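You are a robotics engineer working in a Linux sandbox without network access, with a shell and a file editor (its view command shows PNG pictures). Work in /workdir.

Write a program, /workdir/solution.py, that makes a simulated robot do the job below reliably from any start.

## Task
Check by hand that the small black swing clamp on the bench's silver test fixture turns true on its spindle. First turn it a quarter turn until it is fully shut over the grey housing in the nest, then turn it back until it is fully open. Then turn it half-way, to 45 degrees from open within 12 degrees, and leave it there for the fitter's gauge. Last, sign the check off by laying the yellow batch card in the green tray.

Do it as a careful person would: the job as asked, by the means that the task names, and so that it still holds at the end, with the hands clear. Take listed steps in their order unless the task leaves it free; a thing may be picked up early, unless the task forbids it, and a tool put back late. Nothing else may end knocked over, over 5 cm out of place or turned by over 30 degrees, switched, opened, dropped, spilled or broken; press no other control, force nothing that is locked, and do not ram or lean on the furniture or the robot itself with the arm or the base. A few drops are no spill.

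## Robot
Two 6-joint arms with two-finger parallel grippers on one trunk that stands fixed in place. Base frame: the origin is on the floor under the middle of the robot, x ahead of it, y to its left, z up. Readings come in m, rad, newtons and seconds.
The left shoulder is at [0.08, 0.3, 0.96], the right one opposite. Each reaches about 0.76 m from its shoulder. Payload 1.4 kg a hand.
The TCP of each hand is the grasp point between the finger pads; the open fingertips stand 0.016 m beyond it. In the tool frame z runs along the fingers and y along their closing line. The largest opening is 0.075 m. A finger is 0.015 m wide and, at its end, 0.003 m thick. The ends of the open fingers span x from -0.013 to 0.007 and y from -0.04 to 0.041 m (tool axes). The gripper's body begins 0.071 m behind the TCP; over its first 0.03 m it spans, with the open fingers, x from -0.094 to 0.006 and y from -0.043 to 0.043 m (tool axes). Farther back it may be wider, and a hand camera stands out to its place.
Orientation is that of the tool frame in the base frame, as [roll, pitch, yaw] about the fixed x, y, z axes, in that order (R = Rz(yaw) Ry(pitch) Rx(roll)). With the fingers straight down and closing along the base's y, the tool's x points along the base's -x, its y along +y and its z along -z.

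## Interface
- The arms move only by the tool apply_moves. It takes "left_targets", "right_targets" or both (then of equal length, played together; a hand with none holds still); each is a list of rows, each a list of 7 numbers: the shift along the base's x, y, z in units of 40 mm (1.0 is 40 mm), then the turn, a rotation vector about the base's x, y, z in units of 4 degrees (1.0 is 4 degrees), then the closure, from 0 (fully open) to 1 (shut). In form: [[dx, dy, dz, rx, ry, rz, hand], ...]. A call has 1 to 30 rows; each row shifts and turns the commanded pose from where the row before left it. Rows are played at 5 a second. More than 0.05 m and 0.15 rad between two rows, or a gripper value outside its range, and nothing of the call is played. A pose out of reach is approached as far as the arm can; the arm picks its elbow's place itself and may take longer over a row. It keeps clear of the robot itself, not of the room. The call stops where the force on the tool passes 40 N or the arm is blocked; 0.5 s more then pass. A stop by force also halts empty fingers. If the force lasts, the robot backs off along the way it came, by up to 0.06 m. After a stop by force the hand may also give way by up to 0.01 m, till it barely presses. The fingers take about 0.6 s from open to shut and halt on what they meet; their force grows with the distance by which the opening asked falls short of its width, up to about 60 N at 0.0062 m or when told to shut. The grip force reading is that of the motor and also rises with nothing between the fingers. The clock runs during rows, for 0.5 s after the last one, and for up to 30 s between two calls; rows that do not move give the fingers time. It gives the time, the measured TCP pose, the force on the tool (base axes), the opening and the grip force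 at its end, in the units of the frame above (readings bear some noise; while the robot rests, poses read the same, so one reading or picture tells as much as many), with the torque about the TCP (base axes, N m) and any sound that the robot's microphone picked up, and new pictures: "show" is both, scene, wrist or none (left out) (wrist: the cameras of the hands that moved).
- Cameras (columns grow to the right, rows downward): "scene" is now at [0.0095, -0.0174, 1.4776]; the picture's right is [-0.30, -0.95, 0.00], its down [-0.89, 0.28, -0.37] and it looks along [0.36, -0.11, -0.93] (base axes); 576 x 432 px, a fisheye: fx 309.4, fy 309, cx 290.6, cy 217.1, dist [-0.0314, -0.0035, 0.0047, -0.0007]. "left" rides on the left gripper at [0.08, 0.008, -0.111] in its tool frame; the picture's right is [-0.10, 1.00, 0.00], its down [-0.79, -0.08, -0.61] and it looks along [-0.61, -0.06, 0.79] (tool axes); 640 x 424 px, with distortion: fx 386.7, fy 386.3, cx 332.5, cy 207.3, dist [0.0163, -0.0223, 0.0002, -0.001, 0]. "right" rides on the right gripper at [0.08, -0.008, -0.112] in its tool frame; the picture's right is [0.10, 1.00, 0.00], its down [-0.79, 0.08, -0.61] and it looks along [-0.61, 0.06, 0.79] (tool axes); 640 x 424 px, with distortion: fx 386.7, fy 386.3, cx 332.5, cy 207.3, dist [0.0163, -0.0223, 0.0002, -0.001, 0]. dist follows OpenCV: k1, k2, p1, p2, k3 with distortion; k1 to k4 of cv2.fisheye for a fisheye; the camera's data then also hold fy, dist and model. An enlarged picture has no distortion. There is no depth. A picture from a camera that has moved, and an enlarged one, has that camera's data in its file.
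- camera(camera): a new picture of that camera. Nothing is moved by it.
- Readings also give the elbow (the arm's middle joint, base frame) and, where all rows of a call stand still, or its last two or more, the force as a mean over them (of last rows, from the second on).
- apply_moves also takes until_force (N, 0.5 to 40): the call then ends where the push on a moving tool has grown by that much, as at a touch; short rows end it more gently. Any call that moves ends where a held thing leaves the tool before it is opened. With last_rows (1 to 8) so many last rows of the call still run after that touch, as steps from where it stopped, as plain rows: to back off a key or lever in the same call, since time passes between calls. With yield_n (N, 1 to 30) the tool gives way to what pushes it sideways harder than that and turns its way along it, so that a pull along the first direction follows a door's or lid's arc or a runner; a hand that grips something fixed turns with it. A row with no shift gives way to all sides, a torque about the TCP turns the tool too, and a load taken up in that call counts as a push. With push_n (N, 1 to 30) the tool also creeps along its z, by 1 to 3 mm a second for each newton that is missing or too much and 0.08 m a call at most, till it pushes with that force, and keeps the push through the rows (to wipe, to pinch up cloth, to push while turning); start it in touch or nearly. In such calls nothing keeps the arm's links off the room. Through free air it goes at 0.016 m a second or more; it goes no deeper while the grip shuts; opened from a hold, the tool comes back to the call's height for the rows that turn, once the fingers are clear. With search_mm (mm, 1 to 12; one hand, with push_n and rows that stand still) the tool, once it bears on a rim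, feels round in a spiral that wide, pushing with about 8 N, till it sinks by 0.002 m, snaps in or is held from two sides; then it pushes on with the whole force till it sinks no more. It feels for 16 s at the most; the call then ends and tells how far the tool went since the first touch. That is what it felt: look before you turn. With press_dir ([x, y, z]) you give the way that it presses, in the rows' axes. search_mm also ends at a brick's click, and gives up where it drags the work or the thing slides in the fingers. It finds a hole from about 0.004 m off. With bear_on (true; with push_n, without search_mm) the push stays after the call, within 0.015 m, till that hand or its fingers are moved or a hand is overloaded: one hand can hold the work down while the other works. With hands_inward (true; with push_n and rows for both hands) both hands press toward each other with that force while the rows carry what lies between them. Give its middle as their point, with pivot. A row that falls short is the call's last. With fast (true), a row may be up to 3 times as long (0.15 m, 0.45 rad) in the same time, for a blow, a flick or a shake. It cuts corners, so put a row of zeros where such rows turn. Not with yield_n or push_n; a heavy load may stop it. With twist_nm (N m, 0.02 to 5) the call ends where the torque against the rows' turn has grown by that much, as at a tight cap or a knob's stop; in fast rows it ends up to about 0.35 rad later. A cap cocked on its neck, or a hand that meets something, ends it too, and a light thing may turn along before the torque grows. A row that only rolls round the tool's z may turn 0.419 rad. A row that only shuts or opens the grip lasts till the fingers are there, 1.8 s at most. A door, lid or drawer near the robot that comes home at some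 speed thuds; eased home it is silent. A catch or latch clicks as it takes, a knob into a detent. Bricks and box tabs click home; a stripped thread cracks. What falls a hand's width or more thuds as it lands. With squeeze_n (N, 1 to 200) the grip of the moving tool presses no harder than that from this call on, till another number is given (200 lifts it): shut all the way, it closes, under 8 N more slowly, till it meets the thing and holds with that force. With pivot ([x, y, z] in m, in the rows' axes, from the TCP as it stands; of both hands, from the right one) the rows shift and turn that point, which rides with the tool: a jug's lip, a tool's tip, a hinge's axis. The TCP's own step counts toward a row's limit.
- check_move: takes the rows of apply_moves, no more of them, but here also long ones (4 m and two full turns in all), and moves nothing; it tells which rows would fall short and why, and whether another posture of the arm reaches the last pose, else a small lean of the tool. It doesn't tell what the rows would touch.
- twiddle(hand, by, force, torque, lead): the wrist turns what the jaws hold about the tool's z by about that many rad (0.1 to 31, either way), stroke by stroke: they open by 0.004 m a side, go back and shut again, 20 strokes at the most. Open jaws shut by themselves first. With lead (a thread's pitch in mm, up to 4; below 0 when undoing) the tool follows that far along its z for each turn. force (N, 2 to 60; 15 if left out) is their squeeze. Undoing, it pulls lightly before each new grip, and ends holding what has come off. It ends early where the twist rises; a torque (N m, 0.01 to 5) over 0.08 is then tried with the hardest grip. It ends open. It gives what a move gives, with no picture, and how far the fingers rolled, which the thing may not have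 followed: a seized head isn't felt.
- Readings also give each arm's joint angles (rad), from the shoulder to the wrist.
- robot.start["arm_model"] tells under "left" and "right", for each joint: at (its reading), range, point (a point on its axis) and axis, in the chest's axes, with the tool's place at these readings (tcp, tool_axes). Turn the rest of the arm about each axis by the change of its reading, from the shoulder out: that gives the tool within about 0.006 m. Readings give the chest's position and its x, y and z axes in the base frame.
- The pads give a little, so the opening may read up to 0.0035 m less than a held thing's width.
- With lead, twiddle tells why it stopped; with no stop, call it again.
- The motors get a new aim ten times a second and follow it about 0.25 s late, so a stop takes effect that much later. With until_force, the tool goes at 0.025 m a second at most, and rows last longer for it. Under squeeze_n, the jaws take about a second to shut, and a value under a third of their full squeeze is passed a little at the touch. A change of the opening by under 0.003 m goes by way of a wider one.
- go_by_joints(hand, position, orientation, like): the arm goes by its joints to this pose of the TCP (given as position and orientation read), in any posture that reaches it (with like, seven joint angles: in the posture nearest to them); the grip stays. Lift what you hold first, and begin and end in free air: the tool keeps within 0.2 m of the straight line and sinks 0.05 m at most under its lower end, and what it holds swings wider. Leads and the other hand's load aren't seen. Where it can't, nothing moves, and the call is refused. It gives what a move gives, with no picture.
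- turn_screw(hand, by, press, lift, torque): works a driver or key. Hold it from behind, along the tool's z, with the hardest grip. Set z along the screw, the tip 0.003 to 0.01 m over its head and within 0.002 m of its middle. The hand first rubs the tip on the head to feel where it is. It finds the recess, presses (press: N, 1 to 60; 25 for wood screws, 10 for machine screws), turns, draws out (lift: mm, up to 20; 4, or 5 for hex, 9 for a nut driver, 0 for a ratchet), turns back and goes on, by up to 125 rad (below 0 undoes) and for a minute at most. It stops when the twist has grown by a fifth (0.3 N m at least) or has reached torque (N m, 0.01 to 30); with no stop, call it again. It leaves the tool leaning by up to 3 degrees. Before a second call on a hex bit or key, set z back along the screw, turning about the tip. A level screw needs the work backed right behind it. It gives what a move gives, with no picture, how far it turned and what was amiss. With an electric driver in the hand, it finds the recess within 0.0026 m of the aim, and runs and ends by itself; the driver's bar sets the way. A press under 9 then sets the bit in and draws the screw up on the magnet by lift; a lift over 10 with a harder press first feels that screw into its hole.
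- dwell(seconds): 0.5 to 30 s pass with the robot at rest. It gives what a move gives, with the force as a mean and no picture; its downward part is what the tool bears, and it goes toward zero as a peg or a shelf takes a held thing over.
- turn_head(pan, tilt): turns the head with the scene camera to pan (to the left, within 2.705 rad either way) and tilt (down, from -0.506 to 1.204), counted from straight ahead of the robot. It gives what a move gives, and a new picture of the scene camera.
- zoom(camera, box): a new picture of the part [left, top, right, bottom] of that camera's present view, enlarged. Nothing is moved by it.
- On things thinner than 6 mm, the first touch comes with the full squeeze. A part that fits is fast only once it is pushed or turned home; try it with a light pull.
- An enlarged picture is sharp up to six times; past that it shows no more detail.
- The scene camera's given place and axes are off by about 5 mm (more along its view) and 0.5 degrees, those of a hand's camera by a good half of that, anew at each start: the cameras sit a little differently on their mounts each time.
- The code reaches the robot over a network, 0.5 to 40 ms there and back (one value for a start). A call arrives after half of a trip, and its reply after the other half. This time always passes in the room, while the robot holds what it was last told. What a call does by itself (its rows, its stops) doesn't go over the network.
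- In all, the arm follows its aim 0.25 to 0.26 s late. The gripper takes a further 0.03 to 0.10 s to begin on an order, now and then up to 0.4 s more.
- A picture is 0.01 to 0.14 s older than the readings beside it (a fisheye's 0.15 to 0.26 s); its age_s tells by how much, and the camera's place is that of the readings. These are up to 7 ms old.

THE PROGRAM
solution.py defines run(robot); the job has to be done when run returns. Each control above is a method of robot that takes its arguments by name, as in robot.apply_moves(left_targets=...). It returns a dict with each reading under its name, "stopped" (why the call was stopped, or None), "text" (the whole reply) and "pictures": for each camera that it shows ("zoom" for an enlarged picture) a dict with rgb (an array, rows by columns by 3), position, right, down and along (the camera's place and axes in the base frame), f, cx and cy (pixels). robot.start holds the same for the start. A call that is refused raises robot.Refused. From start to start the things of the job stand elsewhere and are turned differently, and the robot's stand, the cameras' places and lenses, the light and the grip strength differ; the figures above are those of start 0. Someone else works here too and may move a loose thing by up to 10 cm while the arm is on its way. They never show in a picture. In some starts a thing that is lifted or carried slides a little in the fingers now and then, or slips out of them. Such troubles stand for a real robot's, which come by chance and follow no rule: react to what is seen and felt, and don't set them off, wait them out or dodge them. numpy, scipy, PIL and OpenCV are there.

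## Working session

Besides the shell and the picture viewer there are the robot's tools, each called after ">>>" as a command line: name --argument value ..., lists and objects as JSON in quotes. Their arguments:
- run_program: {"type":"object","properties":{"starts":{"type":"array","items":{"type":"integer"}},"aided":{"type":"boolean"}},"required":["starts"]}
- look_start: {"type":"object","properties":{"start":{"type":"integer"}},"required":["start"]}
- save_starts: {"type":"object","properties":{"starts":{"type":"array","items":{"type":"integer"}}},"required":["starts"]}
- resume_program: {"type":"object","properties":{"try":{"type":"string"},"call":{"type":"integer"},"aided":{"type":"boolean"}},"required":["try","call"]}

Start 0 reads:
t: 0.0
left_position: [0.3071, 0.3003, 1.0334]
left_orientation: [-3.134, 0.009, -3.141]
left_contact_force: [-0.3, 0.6, -0.4]
left_wrist_torque: [-0.02, -0.01, -0.01]
left_width: 0.075
left_grip_force: 0.0
left_joint angles: [-0.005, 0.084, 0.0, 1.525, 1.525, 1.564, -0.005]
left_elbow: [0.102, 0.3, 1.2229]
right_position: [0.2376, -0.4616, 1.0343]
right_orientation: [-3.142, 0.005, 3.136]
right_contact_force: [-0.2, 0.0, 0.3]
right_wrist_torque: [-0.01, 0.0, -0.02]
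right_width: 0.075
right_grip_force: 0.1
right_joint angles: [-0.632, 0.024, 0.0, 1.583, 1.531, 1.567, -0.627]
right_elbow: [0.081, -0.3158, 1.224]
chest position: [0.0001, 0.0002, 0.96]
chest axes: [[1.0, 0.0, 0.0], [0.0, 1.0, 0.0], [0.0, 0.0, 1.0]]
head pan, tilt: [-0.304, 1.187]
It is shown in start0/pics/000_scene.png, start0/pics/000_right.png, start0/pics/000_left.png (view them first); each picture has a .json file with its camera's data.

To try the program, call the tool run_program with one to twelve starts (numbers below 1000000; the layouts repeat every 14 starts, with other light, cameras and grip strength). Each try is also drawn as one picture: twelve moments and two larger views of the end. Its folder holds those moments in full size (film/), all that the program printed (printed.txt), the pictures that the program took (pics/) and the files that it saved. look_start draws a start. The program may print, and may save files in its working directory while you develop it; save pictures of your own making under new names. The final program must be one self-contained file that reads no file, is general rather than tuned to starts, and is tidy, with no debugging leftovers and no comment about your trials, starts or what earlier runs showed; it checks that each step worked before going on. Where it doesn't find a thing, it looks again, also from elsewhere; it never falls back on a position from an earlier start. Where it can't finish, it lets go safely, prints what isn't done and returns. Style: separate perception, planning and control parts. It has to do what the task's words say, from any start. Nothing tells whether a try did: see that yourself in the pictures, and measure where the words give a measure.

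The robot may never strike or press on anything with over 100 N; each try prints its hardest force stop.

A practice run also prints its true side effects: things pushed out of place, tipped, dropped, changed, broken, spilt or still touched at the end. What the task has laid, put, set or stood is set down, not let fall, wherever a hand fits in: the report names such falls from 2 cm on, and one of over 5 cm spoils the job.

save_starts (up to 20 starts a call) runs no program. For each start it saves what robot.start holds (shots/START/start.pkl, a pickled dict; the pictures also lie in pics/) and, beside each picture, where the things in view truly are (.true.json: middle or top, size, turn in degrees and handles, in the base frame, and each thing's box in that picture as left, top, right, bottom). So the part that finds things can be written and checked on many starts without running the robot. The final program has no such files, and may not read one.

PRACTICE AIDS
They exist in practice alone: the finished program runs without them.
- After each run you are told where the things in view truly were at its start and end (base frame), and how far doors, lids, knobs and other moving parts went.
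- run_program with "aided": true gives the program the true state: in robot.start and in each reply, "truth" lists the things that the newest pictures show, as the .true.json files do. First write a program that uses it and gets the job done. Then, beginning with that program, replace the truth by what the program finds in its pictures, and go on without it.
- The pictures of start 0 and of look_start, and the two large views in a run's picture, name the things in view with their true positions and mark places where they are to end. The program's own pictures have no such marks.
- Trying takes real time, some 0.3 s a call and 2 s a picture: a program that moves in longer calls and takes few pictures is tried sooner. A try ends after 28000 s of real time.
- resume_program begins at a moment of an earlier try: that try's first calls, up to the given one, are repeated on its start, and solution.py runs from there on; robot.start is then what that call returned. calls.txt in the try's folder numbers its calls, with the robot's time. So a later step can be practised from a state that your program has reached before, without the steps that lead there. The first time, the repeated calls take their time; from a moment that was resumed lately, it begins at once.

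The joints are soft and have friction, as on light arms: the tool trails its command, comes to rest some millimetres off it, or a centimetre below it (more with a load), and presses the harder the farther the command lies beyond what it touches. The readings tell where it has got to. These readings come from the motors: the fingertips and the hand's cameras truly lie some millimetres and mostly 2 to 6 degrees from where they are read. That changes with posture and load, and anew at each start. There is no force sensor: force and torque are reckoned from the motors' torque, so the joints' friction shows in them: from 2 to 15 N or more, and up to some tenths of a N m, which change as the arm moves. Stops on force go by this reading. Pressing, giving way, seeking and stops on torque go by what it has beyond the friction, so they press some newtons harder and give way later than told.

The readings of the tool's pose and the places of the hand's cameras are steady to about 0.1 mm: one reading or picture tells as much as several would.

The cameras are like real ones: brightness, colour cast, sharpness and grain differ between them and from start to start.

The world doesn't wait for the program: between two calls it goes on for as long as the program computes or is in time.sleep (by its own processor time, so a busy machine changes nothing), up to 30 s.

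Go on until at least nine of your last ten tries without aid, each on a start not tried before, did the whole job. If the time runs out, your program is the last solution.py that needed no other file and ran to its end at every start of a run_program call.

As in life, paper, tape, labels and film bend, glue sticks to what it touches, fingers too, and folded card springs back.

```bash
cd /workdir; ls -laR . | head -50; cat start0/pics/*.json; nproc; free -g; python3 -V
```

```text
.:
total 16
drwxr-xr-x  4 agent agent 4096 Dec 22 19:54 .
drwxr-xr-x 22 root  root  4096 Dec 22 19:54 ..
drwxr-xr-x  2 agent agent 4096 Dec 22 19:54 pics
drwxr-xr-x  3 agent agent 4096 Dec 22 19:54 start0

./pics:
total 8
drwxr-xr-x 2 agent agent 4096 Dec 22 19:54 .
drwxr-xr-x 4 agent agent 4096 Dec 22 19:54 ..

./start0:
total 12
drwxr-xr-x 3 agent agent 4096 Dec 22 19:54 .
drwxr-xr-x 4 agent agent 4096 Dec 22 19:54 ..
drwxr-xr-x 2 agent agent 4096 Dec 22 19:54 pics

./start0/pics:
total 1028
drwxr-xr-x 2 agent agent   4096 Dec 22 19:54 .
drwxr-xr-x 3 agent agent   4096 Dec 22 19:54 ..
-rw-r--r-- 1 agent agent    278 Jan  1  1970 000_left.json
-rw-r--r-- 1 agent agent 368170 Jan  1  1970 000_left.png
-rw-r--r-- 1 agent agent    276 Jan  1  1970 000_right.json
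-rw-r--r-- 1 agent agent 291261 Jan  1  1970 000_right.png
-rw-r--r-- 1 agent agent    278 Jan  1  1970 000_scene.json
-rw-r--r-- 1 agent agent 365755 Jan  1  1970 000_scene.png
{"position": [0.2266, 0.3081, 1.1451], "right": [0.0968, 0.9953, -0.0072], "down": [0.7813, -0.0715, 0.6201], "along": [0.6166, -0.0657, -0.7845], "f": 386.7, "cx": 332.5, "cy": 207.3, "fy": 386.3, "dist": [0.0163, -0.0223, 0.0002, -0.001, 0], "model": "radial", "age_s": 0.121}{"position": [0.1548, -0.4692, 1.1459], "right": [-0.0918, 0.9958, -0.002], "down": [0.784, 0.0735, 0.6163], "along": [0.6139, 0.0549, -0.7875], "f": 386.7, "cx": 332.5, "cy": 207.3, "fy": 386.3, "dist": [0.0163, -0.0223, 0.0002, -0.001, 0], "model": "radial", "age_s": 0.109}{"position": [0.0095, -0.0174, 1.4776], "right": [-0.2989, -0.9543, 0.0], "down": [-0.8851, 0.2772, -0.3738], "along": [0.3568, -0.1117, -0.9275], "f": 309.4, "cx": 290.6, "cy": 217.1, "fy": 309.0, "dist": [-0.0314, -0.0035, 0.0047, -0.0007], "model": "fisheye", "age_s": 0.198}2
               total        used        free      shared  buff/cache   available
Mem:               3           0           3           0           0           3
Swap:              0           0           0
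Python 3.13.15
```

View /workdir/start0/pics/000_scene.png

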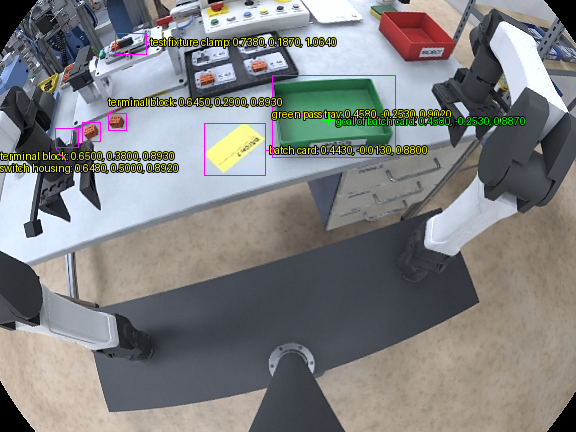

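View /workdir/start0/pics/000_right.png

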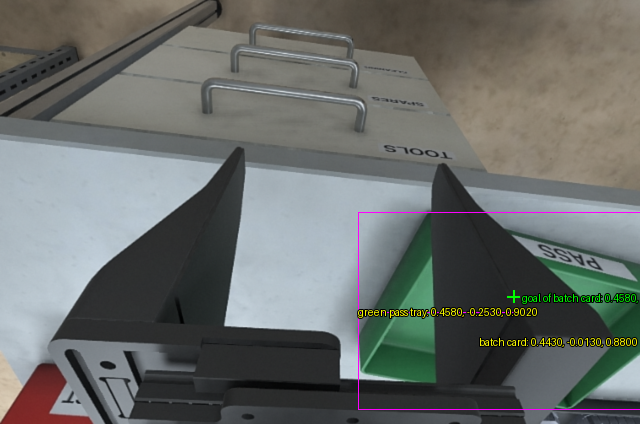

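View /workdir/start0/pics/000_left.png

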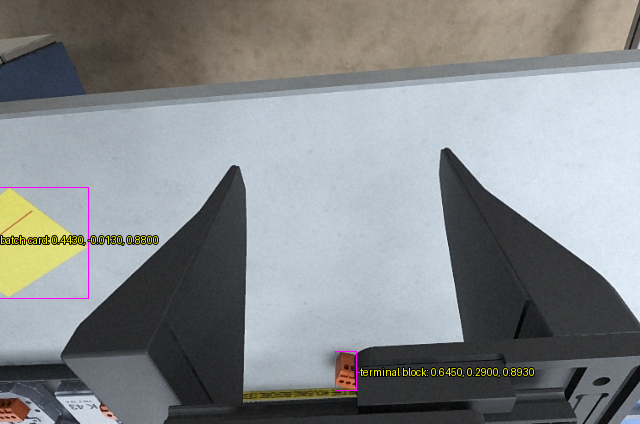

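>>> save_starts --starts '[0,1,2,3,4,5,6,7,8,9,10,11,12,13,14,15,16,17,18,19]'

```text
shots/0: start.pkl, pics/000_scene.true.json, pics/000_right.true.json, pics/000_left.true.json
shots/1: start.pkl, pics/000_scene.true.json, pics/000_right.true.json, pics/000_left.true.json
shots/2: start.pkl, pics/000_scene.true.json, pics/000_right.true.json, pics/000_left.true.json
shots/3: start.pkl, pics/000_scene.true.json, pics/000_right.true.json, pics/000_left.true.json
shots/4: start.pkl, pics/000_scene.true.json, pics/000_right.true.json, pics/000_left.true.json
shots/5: start.pkl, pics/000_scene.true.json, pics/000_right.true.json, pics/000_left.true.json
shots/6: start.pkl, pics/000_scene.true.json, pics/000_right.true.json, pics/000_left.true.json
shots/7: start.pkl, pics/000_scene.true.json, pics/000_right.true.json, pics/000_left.true.json
shots/8: start.pkl, pics/000_scene.true.json, pics/000_right.true.json, pics/000_left.true.json
shots/9: start.pkl, pics/000_scene.true.json, pics/000_right.true.json, pics/000_left.true.json
shots/10: start.pkl, pics/000_scene.true.json, pics/000_right.true.json, pics/000_left.true.json
shots/11: start.pkl, pics/000_scene.true.json, pics/000_right.true.json, pics/000_left.true.json
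shots/12: start.pkl, pics/000_scene.true.json, pics/000_right.true.json, pics/000_left.true.json
shots/13: start.pkl, pics/000_scene.true.json, pics/000_right.true.json, pics/000_left.true.json
shots/14: start.pkl, pics/000_scene.true.json, pics/000_right.true.json, pics/000_left.true.json
shots/15: start.pkl, pics/000_scene.true.json, pics/000_right.true.json, pics/000_left.true.json
shots/16: start.pkl, pics/000_scene.true.json, pics/000_right.true.json, pics/000_left.true.json
shots/17: start.pkl, pics/000_scene.true.json, pics/000_right.true.json, pics/000_left.true.json
shots/18: start.pkl, pics/000_scene.true.json, pics/000_right.true.json, pics/000_left.true.json
shots/19: start.pkl, pics/000_scene.true.json, pics/000_right.true.json, pics/000_left.true.json
```

>>> look_start --start 1

```text
t: 0.0
left_position: [0.2961, 0.2462, 0.8876]
left_orientation: [3.135, -0.011, 3.14]
left_contact_force: [-0.5, 1.1, 0.4]
left_wrist_torque: [0.02, -0.01, 0.0]
left_width: 0.075
left_grip_force: 0.0
left_joint angles: [0.192, 0.129, 0.0, 2.065, 0.96, 1.576, 0.19]
left_elbow: [0.113, 0.2901, 1.2219]
right_position: [0.2924, -0.3778, 0.8843]
right_orientation: [-3.135, 0.0, -3.133]
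right_contact_force: [-0.7, -0.1, 0.3]
right_wrist_torque: [-0.05, 0.0, -0.01]
right_width: 0.075
right_grip_force: 0.0
right_joint angles: [-0.271, 0.127, 0.0, 2.079, 0.934, 1.576, -0.279]
right_elbow: [0.1121, -0.314, 1.2219]
chest position: [0.0, 0.0001, 0.9599]
chest axes: [[1.0, 0.0, 0.0], [0.0, 1.0, 0.0], [0.0, 0.0, 1.0]]
head pan, tilt: [0.297, 0.927]
pictures: runs/002_start1/pics/000_scene.png, runs/002_start1/pics/000_right.png, runs/002_start1/pics/000_left.png
```

```bash
cd /workdir; cat shots/0/pics/000_scene.true.json; echo; python3 -c "
import pickle,json
s=pickle.load(open('shots/0/start.pkl','rb'))
for k,v in s.items():
    if k=='pictures':
        for c,p in v.items(): print(c,{a:(b if a!='rgb' else b.shape) for a,b in p.items()})
    else: print(k,repr(v))
"
```

```text
{"time_s": 0.0, "things": [{"name": "test fixture clamp", "centre": [0.738, 0.187, 1.064], "handles": [[0.738, 0.194, 1.074]], "moves": "turns", "axis": [0.0, 0.0, 1.0], "pivot": [0.738, 0.202, 1.053], "now": 0.0, "shut_open": [90.0, 0.0], "box": [115, 33, 146, 54]}, {"name": "batch card", "centre": [0.443, -0.013, 0.88], "size": [0.127, 0.076, 0.0], "yaw": 118.0, "tilt": 0, "foot_top_z": [0.88, 0.88], "box": [204, 123, 265, 175]}, {"name": "green pass tray", "centre": [0.458, -0.253, 0.902], "size": [0.26, 0.19, 0.045], "yaw": -100.0, "tilt": 0, "foot_top_z": [0.88, 0.925], "box": [272, 75, 395, 157]}, {"name": "terminal block", "centre": [0.645, 0.29, 0.893], "size": [0.037, 0.027, 0.026], "yaw": -114.0, "tilt": 0, "foot_top_z": [0.88, 0.906], "box": [108, 113, 126, 130]}, {"name": "terminal block", "centre": [0.65, 0.38, 0.893], "size": [0.037, 0.027, 0.026], "yaw": -87.0, "tilt": 0, "foot_top_z": [0.88, 0.906], "box": [82, 122, 100, 141]}, {"name": "switch housing", "centre": [0.648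, 0.5, 0.892], "size": [0.11, 0.08, 0.024], "yaw": -87.0, "tilt": 0, "foot_top_z": [0.88, 0.904], "box": [55, 128, 78, 147]}]}
stopped None
text 't: 0.0\nleft_position: [0.3071, 0.3003, 1.0334]\nleft_orientation: [-3.134, 0.009, -3.141]\nleft_contact_force: [-0.3, 0.6, -0.4]\nleft_wrist_torque: [-0.02, -0.01, -0.01]\nleft_width: 0.075\nleft_grip_force: 0.0\nleft_joint angles: [-0.005, 0.084, 0.0, 1.525, 1.525, 1.564, -0.005]\nleft_elbow: [0.102, 0.3, 1.2229]\nright_position: [0.2376, -0.4616, 1.0343]\nright_orientation: [-3.142, 0.005, 3.136]\nright_contact_force: [-0.2, 0.0, 0.3]\nright_wrist_torque: [-0.01, 0.0, -0.02]\nright_width: 0.075\nright_grip_force: 0.1\nright_joint angles: [-0.632, 0.024, 0.0, 1.583, 1.531, 1.567, -0.627]\nright_elbow: [0.081, -0.3158, 1.224]\nchest position: [0.0001, 0.0002, 0.96]\nchest axes: [[1.0, 0.0, 0.0], [0.0, 1.0, 0.0], [0.0, 0.0, 1.0]]\nhead pan, tilt: [-0.304, 1.187]'
t 0.0
left_position [0.3071, 0.3003, 1.0334]
left_orientation [-3.134, 0.009, -3.141]
left_contact_force [-0.3, 0.6, -0.4]
left_wrist_torque [-0.02, -0.01, -0.01]
left_width 0.075
left_grip_force 0.0
left_joint angles [-0.005, 0.084, 0.0, 1.525, 1.525, 1.564, -0.005]
left_elbow [0.102, 0.3, 1.2229]
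right_position [0.2376, -0.4616, 1.0343]
right_orientation [-3.142, 0.005, 3.136]
right_contact_force [-0.2, 0.0, 0.3]
right_wrist_torque [-0.01, 0.0, -0.02]
right_width 0.075
right_grip_force 0.1
right_joint angles [-0.632, 0.024, 0.0, 1.583, 1.531, 1.567, -0.627]
right_elbow [0.081, -0.3158, 1.224]
chest position [0.0001, 0.0002, 0.96]
chest axes [[1.0, 0.0, 0.0], [0.0, 1.0, 0.0], [0.0, 0.0, 1.0]]
head pan, tilt [-0.304, 1.187]
scene {'position': array([ 0.0095, -0.0174,  1.4776]), 'right': array([-0.2989, -0.9543,  0.    ]), 'down': array([-0.8851,  0.2772, -0.3738]), 'along': array([ 0.3568, -0.1117, -0.9275]), 'f': 309.4, 'cx': 290.6, 'cy': 217.1, 'fy': 309.0, 'dist': array([-0.0314, -0.0035,  0.0047, -0.0007]), 'model': 'fisheye', 'age_s': 0.198, 'rgb': (432, 576, 3)}
right {'position': array([ 0.1548, -0.4692,  1.1459]), 'right': array([-0.0918,  0.9958, -0.002 ]), 'down': array([0.784 , 0.0735, 0.6163]), 'along': array([ 0.6139,  0.0549, -0.7875]), 'f': 386.7, 'cx': 332.5, 'cy': 207.3, 'fy': 386.3, 'dist': array([ 0.0163, -0.0223,  0.0002, -0.001 ,  0.    ]), 'model': 'radial', 'age_s': 0.109, 'rgb': (424, 640, 3)}
left {'position': array([0.2266, 0.3081, 1.1451]), 'right': array([ 0.0968,  0.9953, -0.0072]), 'down': array([ 0.7813, -0.0715,  0.6201]), 'along': array([ 0.6166, -0.0657, -0.7845]), 'f': 386.7, 'cx': 332.5, 'cy': 207.3, 'fy': 386.3, 'dist': array([ 0.0163, -0.0223,  0.0002, -0.001 ,  0.    ]), 'model': 'radial', 'age_s': 0.121, 'rgb': (424, 640, 3)}
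arm_model {'left': {'at': [-0.00524, 0.0829, 0.0, 1.52524, 1.52489, 1.56347, -0.00454], 'range': [[-2.58309, 3.01942], [-1.53589, 2.05949], [0.0, 0.0], [0.03491, 3.05433], [-1.53589, 1.53589], [0.03491, 3.10669], [-2.05949, 2.05949]], 'point': [[0.06, 0.3, -0.0409], [0.08, 0.3001, 0.0], [0.08, 0.3001, 0.0], [0.1019, 0.3002, 0.2631], [0.3489, 0.3015, 0.3139], [0.3891, 0.3017, 0.2403], [0.3499, 0.3013, 0.2046]], 'axis': [[0.0, 0.0, -1.0], [-0.0052, 1.0, 0.0], [0.0, 0.0, 0.0], [-0.0052, 1.0, 0.0], [-0.0052, 1.0, 0.0], [1.0, 0.0052, 0.0087], [-0.0087, 0.0073, 0.9999]], 'slides': [False, False, False, False, False, False, False], 'tcp': [0.307, 0.3003, 0.0733], 'tool_axes': [[-1.0, -0.0007, -0.0087], [-0.0007, 1.0, -0.0073], [0.0087, -0.0073, -0.9999]]}, 'right': {'at': [-0.63233, 0.02391, 0.0, 1.58336, 1.52996, 1.568, -0.6264], 'range': [[-2.58309, 3.01942], [-1.53589, 2.05949], [0.0, 0.0], [0.03491, 3.05433], [-1.53589, 1.53589], [0.03491, 3.10669], [-2.05949, 2.05949]], 'point': [[0.06, -0.3, -0.0409], [0.0761, -0.3118, 0.0], [0.0761, -0.3118, 0.0], [0.0812, -0.3155, 0.2639], [0.2805, -0.4615, 0.315], [0.3126, -0.4851, 0.2411], [0.2809, -0.4618, 0.2057]], 'axis': [[0.0, 0.0, 1.0], [0.5911, 0.8066, 0.0], [0.0, 0.0, 0.0], [0.5911, 0.8066, 0.0], [0.5911, 0.8066, 0.0], [-0.8066, 0.591, -0.0043], [0.0051, -0.0004, -1.0]], 'slides': [False, False, False, False, False, False, False], 'tcp': [0.2376, -0.4615, 0.0744], 'tool_axes': [[-1.0, 0.006, -0.0051], [0.006, 1.0, -0.0003], [0.0051, -0.0004, -1.0]]}}
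```

View /workdir/runs/002_start1/pics/000_scene.png

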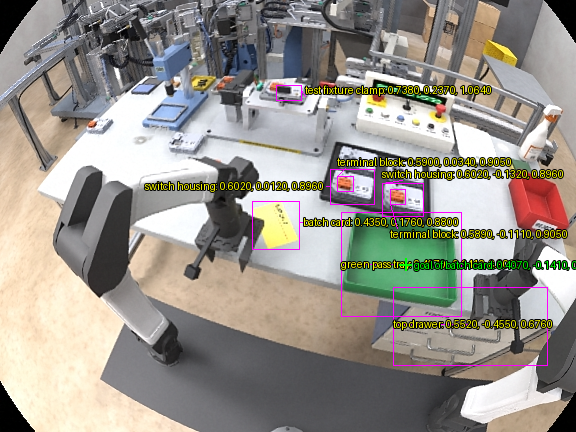

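```bash
cd /workdir; python3 -c "
import pickle,json
for i in range(20):
    s=pickle.load(open(f'shots/{i}/start.pkl','rb'))
    th={}
    for c in ['scene','left','right']:
        for t in json.load(open(f'shots/{i}/pics/000_{c}.true.json'))['things']:
            th[t['name']]=t
    print(i,'L',s['left_position'],'R',s['right_position'],s['head pan, tilt'],s['chest position'],s['pictures']['scene']['position'])
    for n in ['test fixture clamp','batch card','green pass tray']:
        t=th.get(n)
        print('    ',n,{k:v for k,v in t.items() if k not in ('name','box','moves','axis','tilt')} if t else None)
    print('    ',[n for n in th if n not in ['test fixture clamp','batch card','green pass tray']])
"
python3 -c "
import pickle,numpy as np
from PIL import Image
ims=[pickle.load(open(f'/workdir/shots/{i}/start.pkl','rb'))['pictures']['scene']['rgb'] for i in range(20)]
for k in range(0,20,6):
    g=ims[k:k+6]
    while len(g)<6: g.append(g[0]*0)
    Image.fromarray(np.vstack([np.hstack(g[:3]),np.hstack(g[3:])])).save(f'/workdir/pics/m{k}.png')
"
```

```text
0 L [0.3071, 0.3003, 1.0334] R [0.2376, -0.4616, 1.0343] [-0.304, 1.187] [0.0001, 0.0002, 0.96] [ 0.0095 -0.0174  1.4776]
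     test fixture clamp {'centre': [0.738, 0.187, 1.064], 'handles': [[0.738, 0.194, 1.074]], 'pivot': [0.738, 0.202, 1.053], 'now': 0.0, 'shut_open': [90.0, 0.0]}
     batch card {'centre': [0.443, -0.013, 0.88], 'size': [0.127, 0.076, 0.0], 'yaw': 118.0, 'foot_top_z': [0.88, 0.88]}
     green pass tray {'centre': [0.458, -0.253, 0.902], 'size': [0.26, 0.19, 0.045], 'yaw': -100.0, 'foot_top_z': [0.88, 0.925]}
     ['terminal block', 'switch housing']
1 L [0.2961, 0.2462, 0.8876] R [0.2924, -0.3778, 0.8843] [0.297, 0.927] [0.0, 0.0001, 0.9599] [0.0268 0.0223 1.4952]
     test fixture clamp {'centre': [0.738, 0.237, 1.064], 'handles': [[0.738, 0.244, 1.074]], 'pivot': [0.738, 0.252, 1.053], 'now': 0.0, 'shut_open': [90.0, 0.0]}
     batch card {'centre': [0.435, 0.176, 0.88], 'size': [0.127, 0.076, 0.0], 'yaw': -143.0, 'foot_top_z': [0.88, 0.88]}
     green pass tray {'centre': [0.407, -0.141, 0.902], 'size': [0.26, 0.19, 0.045], 'yaw': 93.0, 'foot_top_z': [0.88, 0.925]}
     ['top drawer', 'terminal block', 'switch housing']
2 L [0.3065, 0.3001, 1.0336] R [0.2379, -0.4616, 1.0344] [-0.272, 0.677] [0.0002, 0.0, 0.9599] [ 0.0393 -0.0239  1.5159]
     test fixture clamp {'centre': [0.738, 0.187, 1.064], 'handles': [[0.738, 0.194, 1.074]], 'pivot': [0.738, 0.202, 1.053], 'now': 0.0, 'shut_open': [90.0, 0.0]}
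     batch card {'centre': [0.534, -0.011, 0.88], 'size': [0.127, 0.076, 0.0], 'yaw': -122.0, 'foot_top_z': [0.88, 0.88]}
     green pass tray {'centre': [0.447, -0.331, 0.902], 'size': [0.26, 0.19, 0.045], 'yaw': -22.0, 'foot_top_z': [0.88, 0.925]}
     ['terminal block', 'switch housing']
3 L [0.3017, 0.2438, 0.8855] R [0.2925, -0.3777, 0.8843] [-0.229, 1.018] [-0.0002, 0.0, 0.9599] [ 0.0227 -0.016   1.4886]
     test fixture clamp {'centre': [0.738, 0.137, 1.064], 'handles': [[0.738, 0.144, 1.074]], 'pivot': [0.738, 0.152, 1.053], 'now': 0.0, 'shut_open': [90.0, 0.0]}
     batch card {'centre': [0.418, -0.078, 0.88], 'size': [0.127, 0.076, 0.0], 'yaw': -68.0, 'foot_top_z': [0.88, 0.88]}
     green pass tray {'centre': [0.478, -0.313, 0.902], 'size': [0.26, 0.19, 0.045], 'yaw': 100.0, 'foot_top_z': [0.88, 0.925]}
     ['terminal block', 'top drawer', 'switch housing']
4 L [0.2988, 0.2442, 0.8853] R [0.2937, -0.3786, 0.8844] [-0.34, 0.614] [0.0, 0.0, 0.9601] [ 0.0396 -0.0304  1.5214]
     test fixture clamp {'centre': [0.738, 0.287, 1.064], 'handles': [[0.738, 0.294, 1.074]], 'pivot': [0.738, 0.302, 1.053], 'now': 0.0, 'shut_open': [90.0, 0.0]}
     batch card {'centre': [0.533, 0.107, 0.88], 'size': [0.127, 0.076, 0.0], 'yaw': -44.0, 'foot_top_z': [0.88, 0.88]}
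     green pass tray {'centre': [0.461, -0.198, 0.902], 'size': [0.26, 0.19, 0.045], 'yaw': -179.0, 'foot_top_z': [0.88, 0.925]}
     ['top drawer', 'terminal block', 'switch housing']
5 L [0.3021, 0.2979, 0.8911] R [0.2922, -0.3778, 0.8844] [-0.101, 0.752] [-0.0002, -0.0, 0.96] [ 0.0389 -0.0086  1.5093]
     test fixture clamp {'centre': [0.738, 0.187, 1.064], 'handles': [[0.738, 0.194, 1.074]], 'pivot': [0.738, 0.202, 1.053], 'now': 0.0, 'shut_open': [90.0, 0.0]}
     batch card {'centre': [0.452, 0.101, 0.88], 'size': [0.127, 0.076, 0.0], 'yaw': -144.0, 'foot_top_z': [0.88, 0.88]}
     green pass tray {'centre': [0.473, -0.199, 0.902], 'size': [0.26, 0.19, 0.045], 'yaw': -98.0, 'foot_top_z': [0.88, 0.925]}
     ['terminal block', 'top drawer', 'switch housing']
6 L [0.2996, 0.2457, 0.8848] R [0.2898, -0.3767, 0.8844] [0.188, 0.559] [0.0001, -0.0001, 0.9599] [0.045  0.0174 1.5266]
     test fixture clamp {'centre': [0.738, 0.287, 1.064], 'handles': [[0.738, 0.294, 1.074]], 'pivot': [0.738, 0.302, 1.053], 'now': 0.0, 'shut_open': [90.0, 0.0]}
     batch card {'centre': [0.442, 0.133, 0.88], 'size': [0.127, 0.076, 0.0], 'yaw': -103.0, 'foot_top_z': [0.88, 0.88]}
     green pass tray {'centre': [0.426, -0.14, 0.902], 'size': [0.26, 0.19, 0.045], 'yaw': -66.0, 'foot_top_z': [0.88, 0.925]}
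     ['terminal block', 'top drawer', 'switch housing']
7 L [0.3007, 0.2435, 0.8853] R [0.2926, -0.378, 0.8843] [0.195, 0.956] [-0.0002, -0.0002, 0.9602] [0.0269 0.0145 1.4929]
     test fixture clamp {'centre': [0.738, 0.287, 1.064], 'handles': [[0.738, 0.294, 1.074]], 'pivot': [0.738, 0.302, 1.053], 'now': 0.0, 'shut_open': [90.0, 0.0]}
     batch card {'centre': [0.531, 0.128, 0.88], 'size': [0.127, 0.076, 0.0], 'yaw': 179.0, 'foot_top_z': [0.88, 0.88]}
     green pass tray {'centre': [0.435, -0.174, 0.902], 'size': [0.26, 0.19, 0.045], 'yaw': -77.0, 'foot_top_z': [0.88, 0.925]}
     ['top drawer', 'terminal block', 'switch housing']
8 L [0.2964, 0.2451, 0.8898] R [0.2926, -0.3778, 0.8844] [-0.024, 1.021] [-0.0, 0.0, 0.9599] [ 0.0243 -0.0017  1.4884]
     test fixture clamp {'centre': [0.738, 0.187, 1.064], 'handles': [[0.738, 0.194, 1.074]], 'pivot': [0.738, 0.202, 1.053], 'now': 0.0, 'shut_open': [90.0, 0.0]}
     batch card {'centre': [0.435, 0.082, 0.88], 'size': [0.127, 0.076, 0.0], 'yaw': 138.0, 'foot_top_z': [0.88, 0.88]}
     green pass tray {'centre': [0.437, -0.167, 0.902], 'size': [0.26, 0.19, 0.045], 'yaw': 111.0, 'foot_top_z': [0.88, 0.925]}
     ['terminal block', 'top drawer', 'switch housing']
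9 L [0.3005, 0.2457, 0.8846] R [0.2909, -0.3777, 0.8842] [0.068, 0.815] [-0.0, -0.0, 0.96] [0.0362 0.0055 1.5041]
     test fixture clamp {'centre': [0.738, 0.187, 1.064], 'handles': [[0.738, 0.194, 1.074]], 'pivot': [0.738, 0.202, 1.053], 'now': 0.0, 'shut_open': [90.0, 0.0]}
     batch card {'centre': [0.52, 0.125, 0.88], 'size': [0.127, 0.076, 0.0], 'yaw': 152.0, 'foot_top_z': [0.88, 0.88]}
     green pass tray {'centre': [0.418, -0.158, 0.902], 'size': [0.26, 0.19, 0.045], 'yaw': 81.0, 'foot_top_z': [0.88, 0.925]}
     ['terminal block', 'top drawer', 'switch housing']
10 L [0.3159, 0.3004, 1.0335] R [0.2377, -0.4614, 1.0339] [-0.215, 0.96] [0.0, -0.0001, 0.96] [ 0.0263 -0.0159  1.4927]
     test fixture clamp {'centre': [0.738, 0.237, 1.064], 'handles': [[0.738, 0.244, 1.074]], 'pivot': [0.738, 0.252, 1.053], 'now': 0.0, 'shut_open': [90.0, 0.0]}
     batch card {'centre': [0.478, 0.003, 0.88], 'size': [0.127, 0.076, 0.0], 'yaw': -6.0, 'foot_top_z': [0.88, 0.88]}
     green pass tray {'centre': [0.436, -0.34, 0.902], 'size': [0.26, 0.19, 0.045], 'yaw': 58.0, 'foot_top_z': [0.88, 0.925]}
     ['terminal block', 'switch housing']
11 L [0.3061, 0.3011, 1.0331] R [0.2365, -0.4629, 1.0348] [0.08, 0.749] [-0.0001, 0.0001, 0.9601] [0.0393 0.0069 1.5096]
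     test fixture clamp {'centre': [0.738, 0.187, 1.064], 'handles': [[0.738, 0.194, 1.074]], 'pivot': [0.738, 0.202, 1.053], 'now': 0.0, 'shut_open': [90.0, 0.0]}
     batch card {'centre': [0.479, 0.008, 0.88], 'size': [0.127, 0.076, 0.0], 'yaw': 134.0, 'foot_top_z': [0.88, 0.88]}
     green pass tray {'centre': [0.451, -0.319, 0.902], 'size': [0.26, 0.19, 0.045], 'yaw': 110.0, 'foot_top_z': [0.88, 0.925]}
     ['terminal block', 'switch housing']
12 L [0.3042, 0.2978, 1.0326] R [0.2363, -0.4631, 1.0347] [-0.096, 0.728] [-0.0001, -0.0001, 0.96] [ 0.04   -0.0082  1.5115]
     test fixture clamp {'centre': [0.738, 0.137, 1.064], 'handles': [[0.738, 0.144, 1.074]], 'pivot': [0.738, 0.152, 1.053], 'now': 0.0, 'shut_open': [90.0, 0.0]}
     batch card {'centre': [0.4, 0.052, 0.88], 'size': [0.127, 0.076, 0.0], 'yaw': 59.0, 'foot_top_z': [0.88, 0.88]}
     green pass tray {'centre': [0.394, -0.25, 0.902], 'size': [0.26, 0.19, 0.045], 'yaw': -89.0, 'foot_top_z': [0.88, 0.925]}
     ['terminal block', 'switch housing']
13 L [0.2995, 0.2441, 0.8854] R [0.2932, -0.3782, 0.8845] [0.394, 0.983] [-0.0001, -0.0002, 0.9601] [0.0211 0.028  1.4911]
     test fixture clamp {'centre': [0.738, 0.287, 1.064], 'handles': [[0.738, 0.294, 1.074]], 'pivot': [0.738, 0.302, 1.053], 'now': 0.0, 'shut_open': [90.0, 0.0]}
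     batch card {'centre': [0.444, 0.173, 0.88], 'size': [0.127, 0.076, 0.0], 'yaw': 128.0, 'foot_top_z': [0.88, 0.88]}
     green pass tray {'centre': [0.402, -0.09, 0.902], 'size': [0.26, 0.19, 0.045], 'yaw': -90.0, 'foot_top_z': [0.88, 0.925]}
     ['terminal block', 'top drawer', 'switch housing', 'black parts tray']
14 L [0.3065, 0.2985, 1.0334] R [0.2376, -0.4615, 1.0344] [-0.368, 0.942] [0.0, -0.0001, 0.9598] [ 0.0242 -0.0271  1.494 ]
     test fixture clamp {'centre': [0.738, 0.187, 1.064], 'handles': [[0.738, 0.194, 1.074]], 'pivot': [0.738, 0.202, 1.053], 'now': 0.0, 'shut_open': [90.0, 0.0]}
     batch card {'centre': [0.443, -0.013, 0.88], 'size': [0.127, 0.076, 0.0], 'yaw': 118.0, 'foot_top_z': [0.88, 0.88]}
     green pass tray {'centre': [0.458, -0.253, 0.902], 'size': [0.26, 0.19, 0.045], 'yaw': -100.0, 'foot_top_z': [0.88, 0.925]}
     ['terminal block', 'switch housing']
15 L [0.2981, 0.2466, 0.888] R [0.2923, -0.3777, 0.8842] [0.11, 1.058] [0.0001, -0.0, 0.9603] [0.0213 0.0074 1.4858]
     test fixture clamp {'centre': [0.738, 0.237, 1.064], 'handles': [[0.738, 0.244, 1.074]], 'pivot': [0.738, 0.252, 1.053], 'now': 0.0, 'shut_open': [90.0, 0.0]}
     batch card {'centre': [0.435, 0.176, 0.88], 'size': [0.127, 0.076, 0.0], 'yaw': -143.0, 'foot_top_z': [0.88, 0.88]}
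     green pass tray {'centre': [0.407, -0.141, 0.902], 'size': [0.26, 0.19, 0.045], 'yaw': 93.0, 'foot_top_z': [0.88, 0.925]}
     ['terminal block', 'top drawer', 'switch housing']
16 L [0.3066, 0.3002, 1.0338] R [0.2382, -0.4613, 1.0342] [-0.173, 0.623] [-0.0, 0.0, 0.9599] [ 0.0445 -0.0158  1.5198]
     test fixture clamp {'centre': [0.738, 0.187, 1.064], 'handles': [[0.738, 0.194, 1.074]], 'pivot': [0.738, 0.202, 1.053], 'now': 0.0, 'shut_open': [90.0, 0.0]}
     batch card {'centre': [0.534, -0.011, 0.88], 'size': [0.127, 0.076, 0.0], 'yaw': -122.0, 'foot_top_z': [0.88, 0.88]}
     green pass tray {'centre': [0.447, -0.331, 0.902], 'size': [0.26, 0.19, 0.045], 'yaw': -22.0, 'foot_top_z': [0.88, 0.925]}
     ['terminal block', 'switch housing']
17 L [0.3006, 0.2435, 0.8845] R [0.2925, -0.3778, 0.8844] [-0.106, 1.052] [-0.0, -0.0003, 0.96] [ 0.0216 -0.0072  1.4861]
     test fixture clamp {'centre': [0.738, 0.137, 1.064], 'handles': [[0.738, 0.144, 1.074]], 'pivot': [0.738, 0.152, 1.053], 'now': 0.0, 'shut_open': [90.0, 0.0]}
     batch card {'centre': [0.418, -0.078, 0.88], 'size': [0.127, 0.076, 0.0], 'yaw': -68.0, 'foot_top_z': [0.88, 0.88]}
     green pass tray {'centre': [0.478, -0.313, 0.902], 'size': [0.26, 0.19, 0.045], 'yaw': 100.0, 'foot_top_z': [0.88, 0.925]}
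     ['terminal block', 'top drawer', 'switch housing']
18 L [0.2989, 0.2442, 0.8852] R [0.2937, -0.3786, 0.8844] [-0.01, 0.752] [-0.0001, -0.0, 0.9599] [ 3.9400e-02 -1.0000e-03  1.5093e+00]
     test fixture clamp {'centre': [0.738, 0.287, 1.064], 'handles': [[0.738, 0.294, 1.074]], 'pivot': [0.738, 0.302, 1.053], 'now': 0.0, 'shut_open': [90.0, 0.0]}
     batch card {'centre': [0.533, 0.107, 0.88], 'size': [0.127, 0.076, 0.0], 'yaw': -44.0, 'foot_top_z': [0.88, 0.88]}
     green pass tray {'centre': [0.461, -0.198, 0.902], 'size': [0.26, 0.19, 0.045], 'yaw': -179.0, 'foot_top_z': [0.88, 0.925]}
     ['top drawer', 'terminal block', 'switch housing']
19 L [0.3021, 0.2981, 0.8916] R [0.2921, -0.3778, 0.8842] [-0.41, 0.651] [0.0, -0.0, 0.9601] [ 0.0362 -0.0358  1.5182]
     test fixture clamp {'centre': [0.738, 0.187, 1.064], 'handles': [[0.738, 0.194, 1.074]], 'pivot': [0.738, 0.202, 1.053], 'now': 0.0, 'shut_open': [90.0, 0.0]}
     batch card {'centre': [0.452, 0.101, 0.88], 'size': [0.127, 0.076, 0.0], 'yaw': -144.0, 'foot_top_z': [0.88, 0.88]}
     green pass tray {'centre': [0.473, -0.199, 0.902], 'size': [0.26, 0.19, 0.045], 'yaw': -98.0, 'foot_top_z': [0.88, 0.925]}
     ['terminal block', 'top drawer', 'switch housing']
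```

View /workdir/pics/m0.png

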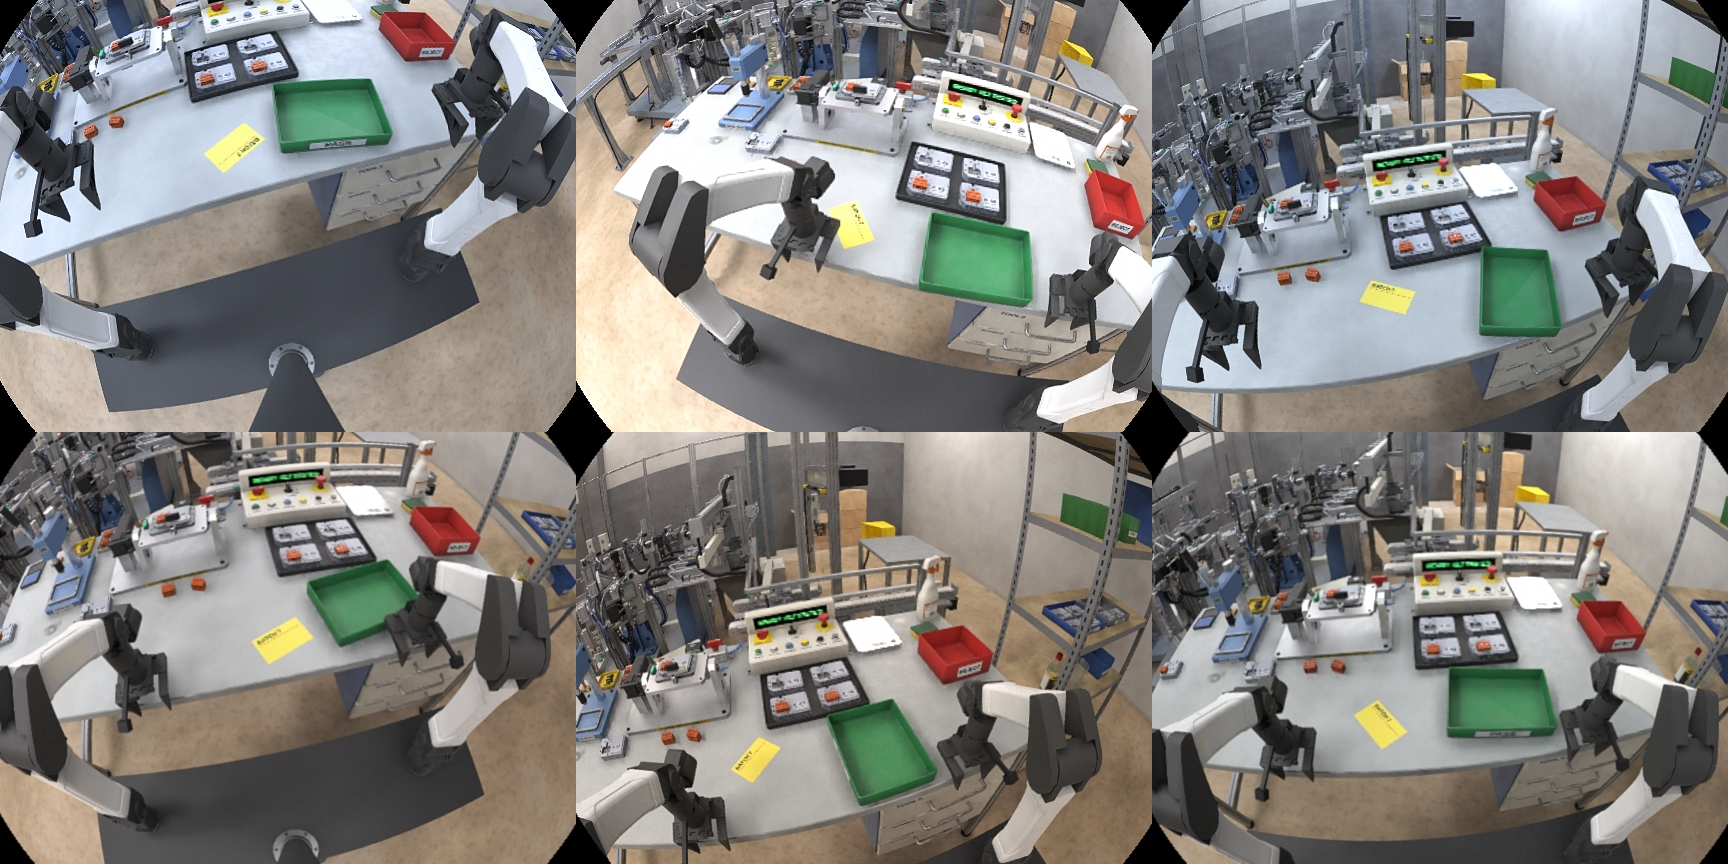

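View /workdir/pics/m6.png

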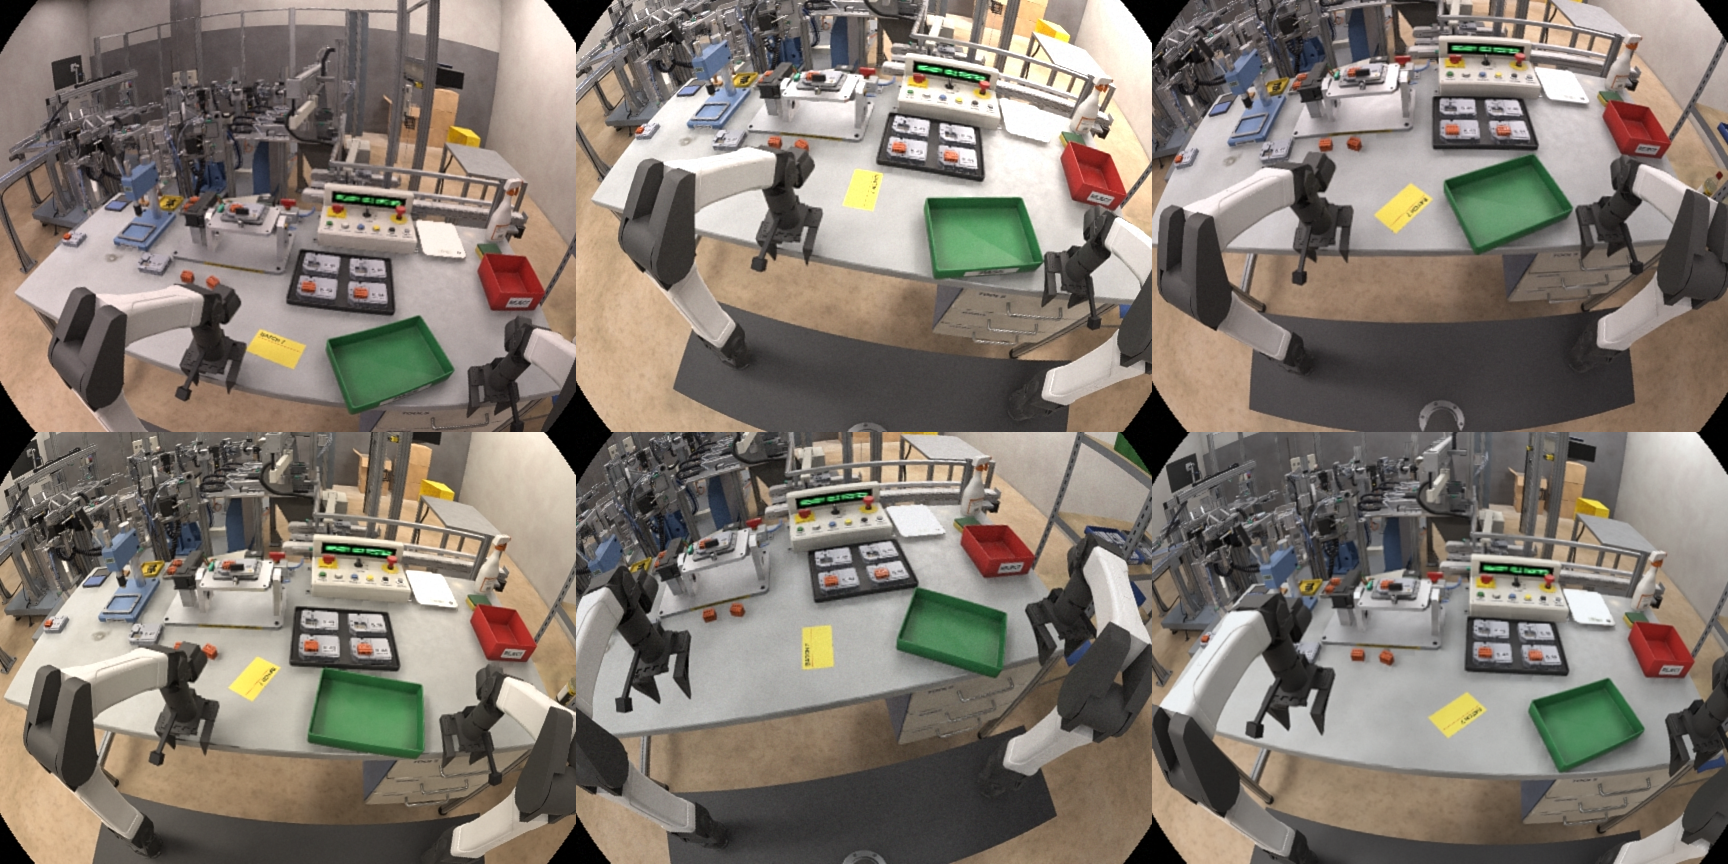

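```bash
cd /workdir; cat > solution.py <<'EOF'
import numpy as np, pickle
from PIL import Image
def proj(p,P):
    d=np.array(P)-p['position']
    x,y,z=d@p['right'],d@p['down'],d@p['along']
    r=np.hypot(x,y); th=np.arctan2(r,z); k=p['dist']
    td=th*(1+k[0]*th**2+k[1]*th**4+k[2]*th**6+k[3]*th**8)
    return p['cx']+p['f']*td*x/r,p['cy']+p['fy']*td*y/r
def run(robot):
    r=robot.turn_head(pan=0.28,tilt=0.6)
    print(r['text'])
    p=r['pictures']['scene']
    u,v=proj(p,[0.738,0.2,1.06])
    for w in (48,100):
        z=robot.zoom(camera='scene',box=[int(u-w),int(v-w*.75),int(u+w),int(v+w*.75)])
        print(z['text'],{a:(b if a!='rgb' else b.shape) for a,b in z['pictures']['zoom'].items()})
    print(z.keys())
    r=robot.check_move(left_targets=[[0,0,4,0,0,0,0],[10.7,-2.5,0,0,0,0,0],[0,0,-3,0,0,0,0]])
    print(r)
EOF
```

```text
(no output)
```

>>> run_program --starts '[0]' --aided true

```text
start 0: the program ran to its end; ended at 2 s after 4 calls; force stops 0; side effects: none; picture: runs/003_start0/film.png
truly, at the start (base frame, m): test fixture clamp middle [0.738, 0.187, 1.064], turned to 0.0 degrees (shut 90.0, open 0.0); batch card middle [0.443, -0.013, 0.88], turned 118.0 degrees; green pass tray middle [0.458, -0.253, 0.902], turned -100.0 degrees; terminal block middle [0.645, 0.29, 0.893], turned -114.0 degrees; terminal block middle [0.65, 0.38, 0.893], turned -87.0 degrees; switch housing middle [0.648, 0.5, 0.892], turned -87.0 degrees
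truly, at the end (base frame, m): test fixture clamp middle [0.738, 0.187, 1.064], turned to 0.0 degrees (shut 90.0, open 0.0); batch card middle [0.443, -0.013, 0.88], turned 118.0 degrees; green pass tray middle [0.458, -0.253, 0.902], turned -100.0 degrees; terminal block middle [0.645, 0.29, 0.893], turned -114.0 degrees; terminal block middle [0.65, 0.38, 0.893], turned -87.0 degrees; switch housing middle [0.648, 0.5, 0.892], turned -87.0 degrees; test fixture clamp spindle middle [0.738, 0.202, 1.044], slid to 0.0 (shut 0.0, open 0.008)
truly, parts that move: test fixture clamp turns from 90 (shut) to 0 (open) degrees: 0 at the start, 0 to 0 on the way, 0 at the end; test fixture clamp spindle slides from 0 (shut) to 8 (open) mm: 0 at the start, 0 to 0 on the way, 0 at the end
0.04, -0.05, -0.03]
right_width: 0.075
right_grip_force: 0.0
right_joint angles: [-0.632, 0.024, 0.0, 1.583, 1.531, 1.567, -0.627]
right_elbow: [0.081, -0.3158, 1.224]
chest position: [0.0001, 0.0002, 0.96]
chest axes: [[1.0, 0.0, 0.0], [0.0, 1.0, 0.0], [0.0, 0.0, 1.0]]
head pan, tilt: [0.279, 0.599]
5.90 times; it has an f, cx and cy of its own {'position': array([0.0418, 0.0252, 1.5229]), 'right': array([ 0.2756, -0.9613,  0.    ]), 'down': array([-0.5423, -0.1555, -0.8257]), 'along': array([ 0.7937,  0.2275, -0.5641]), 'f': 1826.1, 'cx': 236.4, 'cy': 342.9, 'age_s': 0.184, 'rgb': (576, 576, 3)}
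2.69 times; it has an f, cx and cy of its own {'position': array([0.0418, 0.0252, 1.5229]), 'right': array([ 0.2756, -0.9613,  0.    ]), 'down': array([-0.5423, -0.1555, -0.8257]), 'along': array([ 0.7937,  0.2276, -0.5641]), 'f': 831.2, 'cx': 261.6, 'cy': 315.3, 'age_s': 0.201, 'rgb': (576, 576, 3)}
dict_keys(['stopped', 'text', '2.69 times; it has an f, cx and cy of its own', 'truth', 'pictures'])
{'stopped': None, 'text': 'left hand would fall short: row 1, 2, 3 (row 1: joint 4 at its end (1 is at the shoulder); short by 0.158 m and 0.0 rad; no clear posture reaches the last pose from here)', 'left hand would fall short': 'row 1, 2, 3 (row 1: joint 4 at its end (1 is at the shoulder); short by 0.158 m and 0.0 rad; no clear posture reaches the last pose from here)', 'truth': [{'name': 'test fixture clamp', 'centre': [0.738, 0.187, 1.064], 'handles': [[0.738, 0.194, 1.074]], 'moves': 'turns', 'axis': [0.0, 0.0, 1.0], 'pivot': [0.738, 0.202, 1.053], 'now': 0.0, 'shut_open': [90.0, 0.0]}, {'name': 'batch card', 'centre': [0.443, -0.013, 0.88], 'size': [0.127, 0.076, 0.0], 'yaw': 118.0, 'tilt': 0, 'foot_top_z': [0.88, 0.88]}, {'name': 'green pass tray', 'centre': [0.458, -0.253, 0.902], 'size': [0.26, 0.19, 0.045], 'yaw': -100.0, 'tilt': 0, 'foot_top_z': [0.88, 0.925]}, {'name': 'terminal block', 'centre': [0.645, 0.29, 0.893], 'size': [0.037, 0.027, 0.026], 'yaw': -114.0, 'tilt': 0, 'foot_top_z': [0.88, 0.906]}, {'name': 'terminal block', 'centre': [0.65, 0.38, 0.893], 'size': [0.037, 0.027, 0.026], 'yaw': -87.0, 'tilt': 0, 'foot_top_z': [0.88, 0.906]}, {'name': 'switch housing', 'centre': [0.648, 0.5, 0.892], 'size': [0.11, 0.08, 0.024], 'yaw': -87.0, 'tilt': 0, 'foot_top_z': [0.88, 0.904]}, {'name': 'test fixture clamp spindle', 'centre': [0.738, 0.202, 1.044], 'moves':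 'slides', 'axis': [0.0, 0.0, -1.0], 'now': 0.0, 'shut_open': [0.0, 0.008]}], 'pictures': {}}
```

```bash
cd /workdir; ls -R runs/003_start0; cat runs/003_start0/calls.txt; cat runs/003_start0/pics/*zoom*.json
```

```text
runs/003_start0:
calls.txt
film
film.png
pics
printed.txt
solution.py

runs/003_start0/film:
00_0s.png
01_0s.png
02_0s.png
03_1s.png
04_1s.png
05_1s.png
06_1s.png
07_1s.png
08_1s.png
09_2s.png
10_2s.png
11_2s.png

runs/003_start0/pics:
000_left.json
000_left.png
000_right.json
000_right.png
000_scene.json
000_scene.png
001_scene.json
001_scene.png
002_zoom.json
002_zoom.png
003_zoom.json
003_zoom.png
1 1.4 s turn_head
2 1.5 s zoom
3 1.5 s zoom
4 1.6 s check_move
{"position": [0.0418, 0.0252, 1.5229], "right": [0.2756, -0.9613, 0.0], "down": [-0.5423, -0.1555, -0.8257], "along": [0.7937, 0.2275, -0.5641], "f": 1826.1, "cx": 236.4, "cy": 342.9, "age_s": 0.184}{"position": [0.0418, 0.0252, 1.5229], "right": [0.2756, -0.9613, 0.0], "down": [-0.5423, -0.1555, -0.8257], "along": [0.7937, 0.2276, -0.5641], "f": 831.2, "cx": 261.6, "cy": 315.3, "age_s": 0.201}
```

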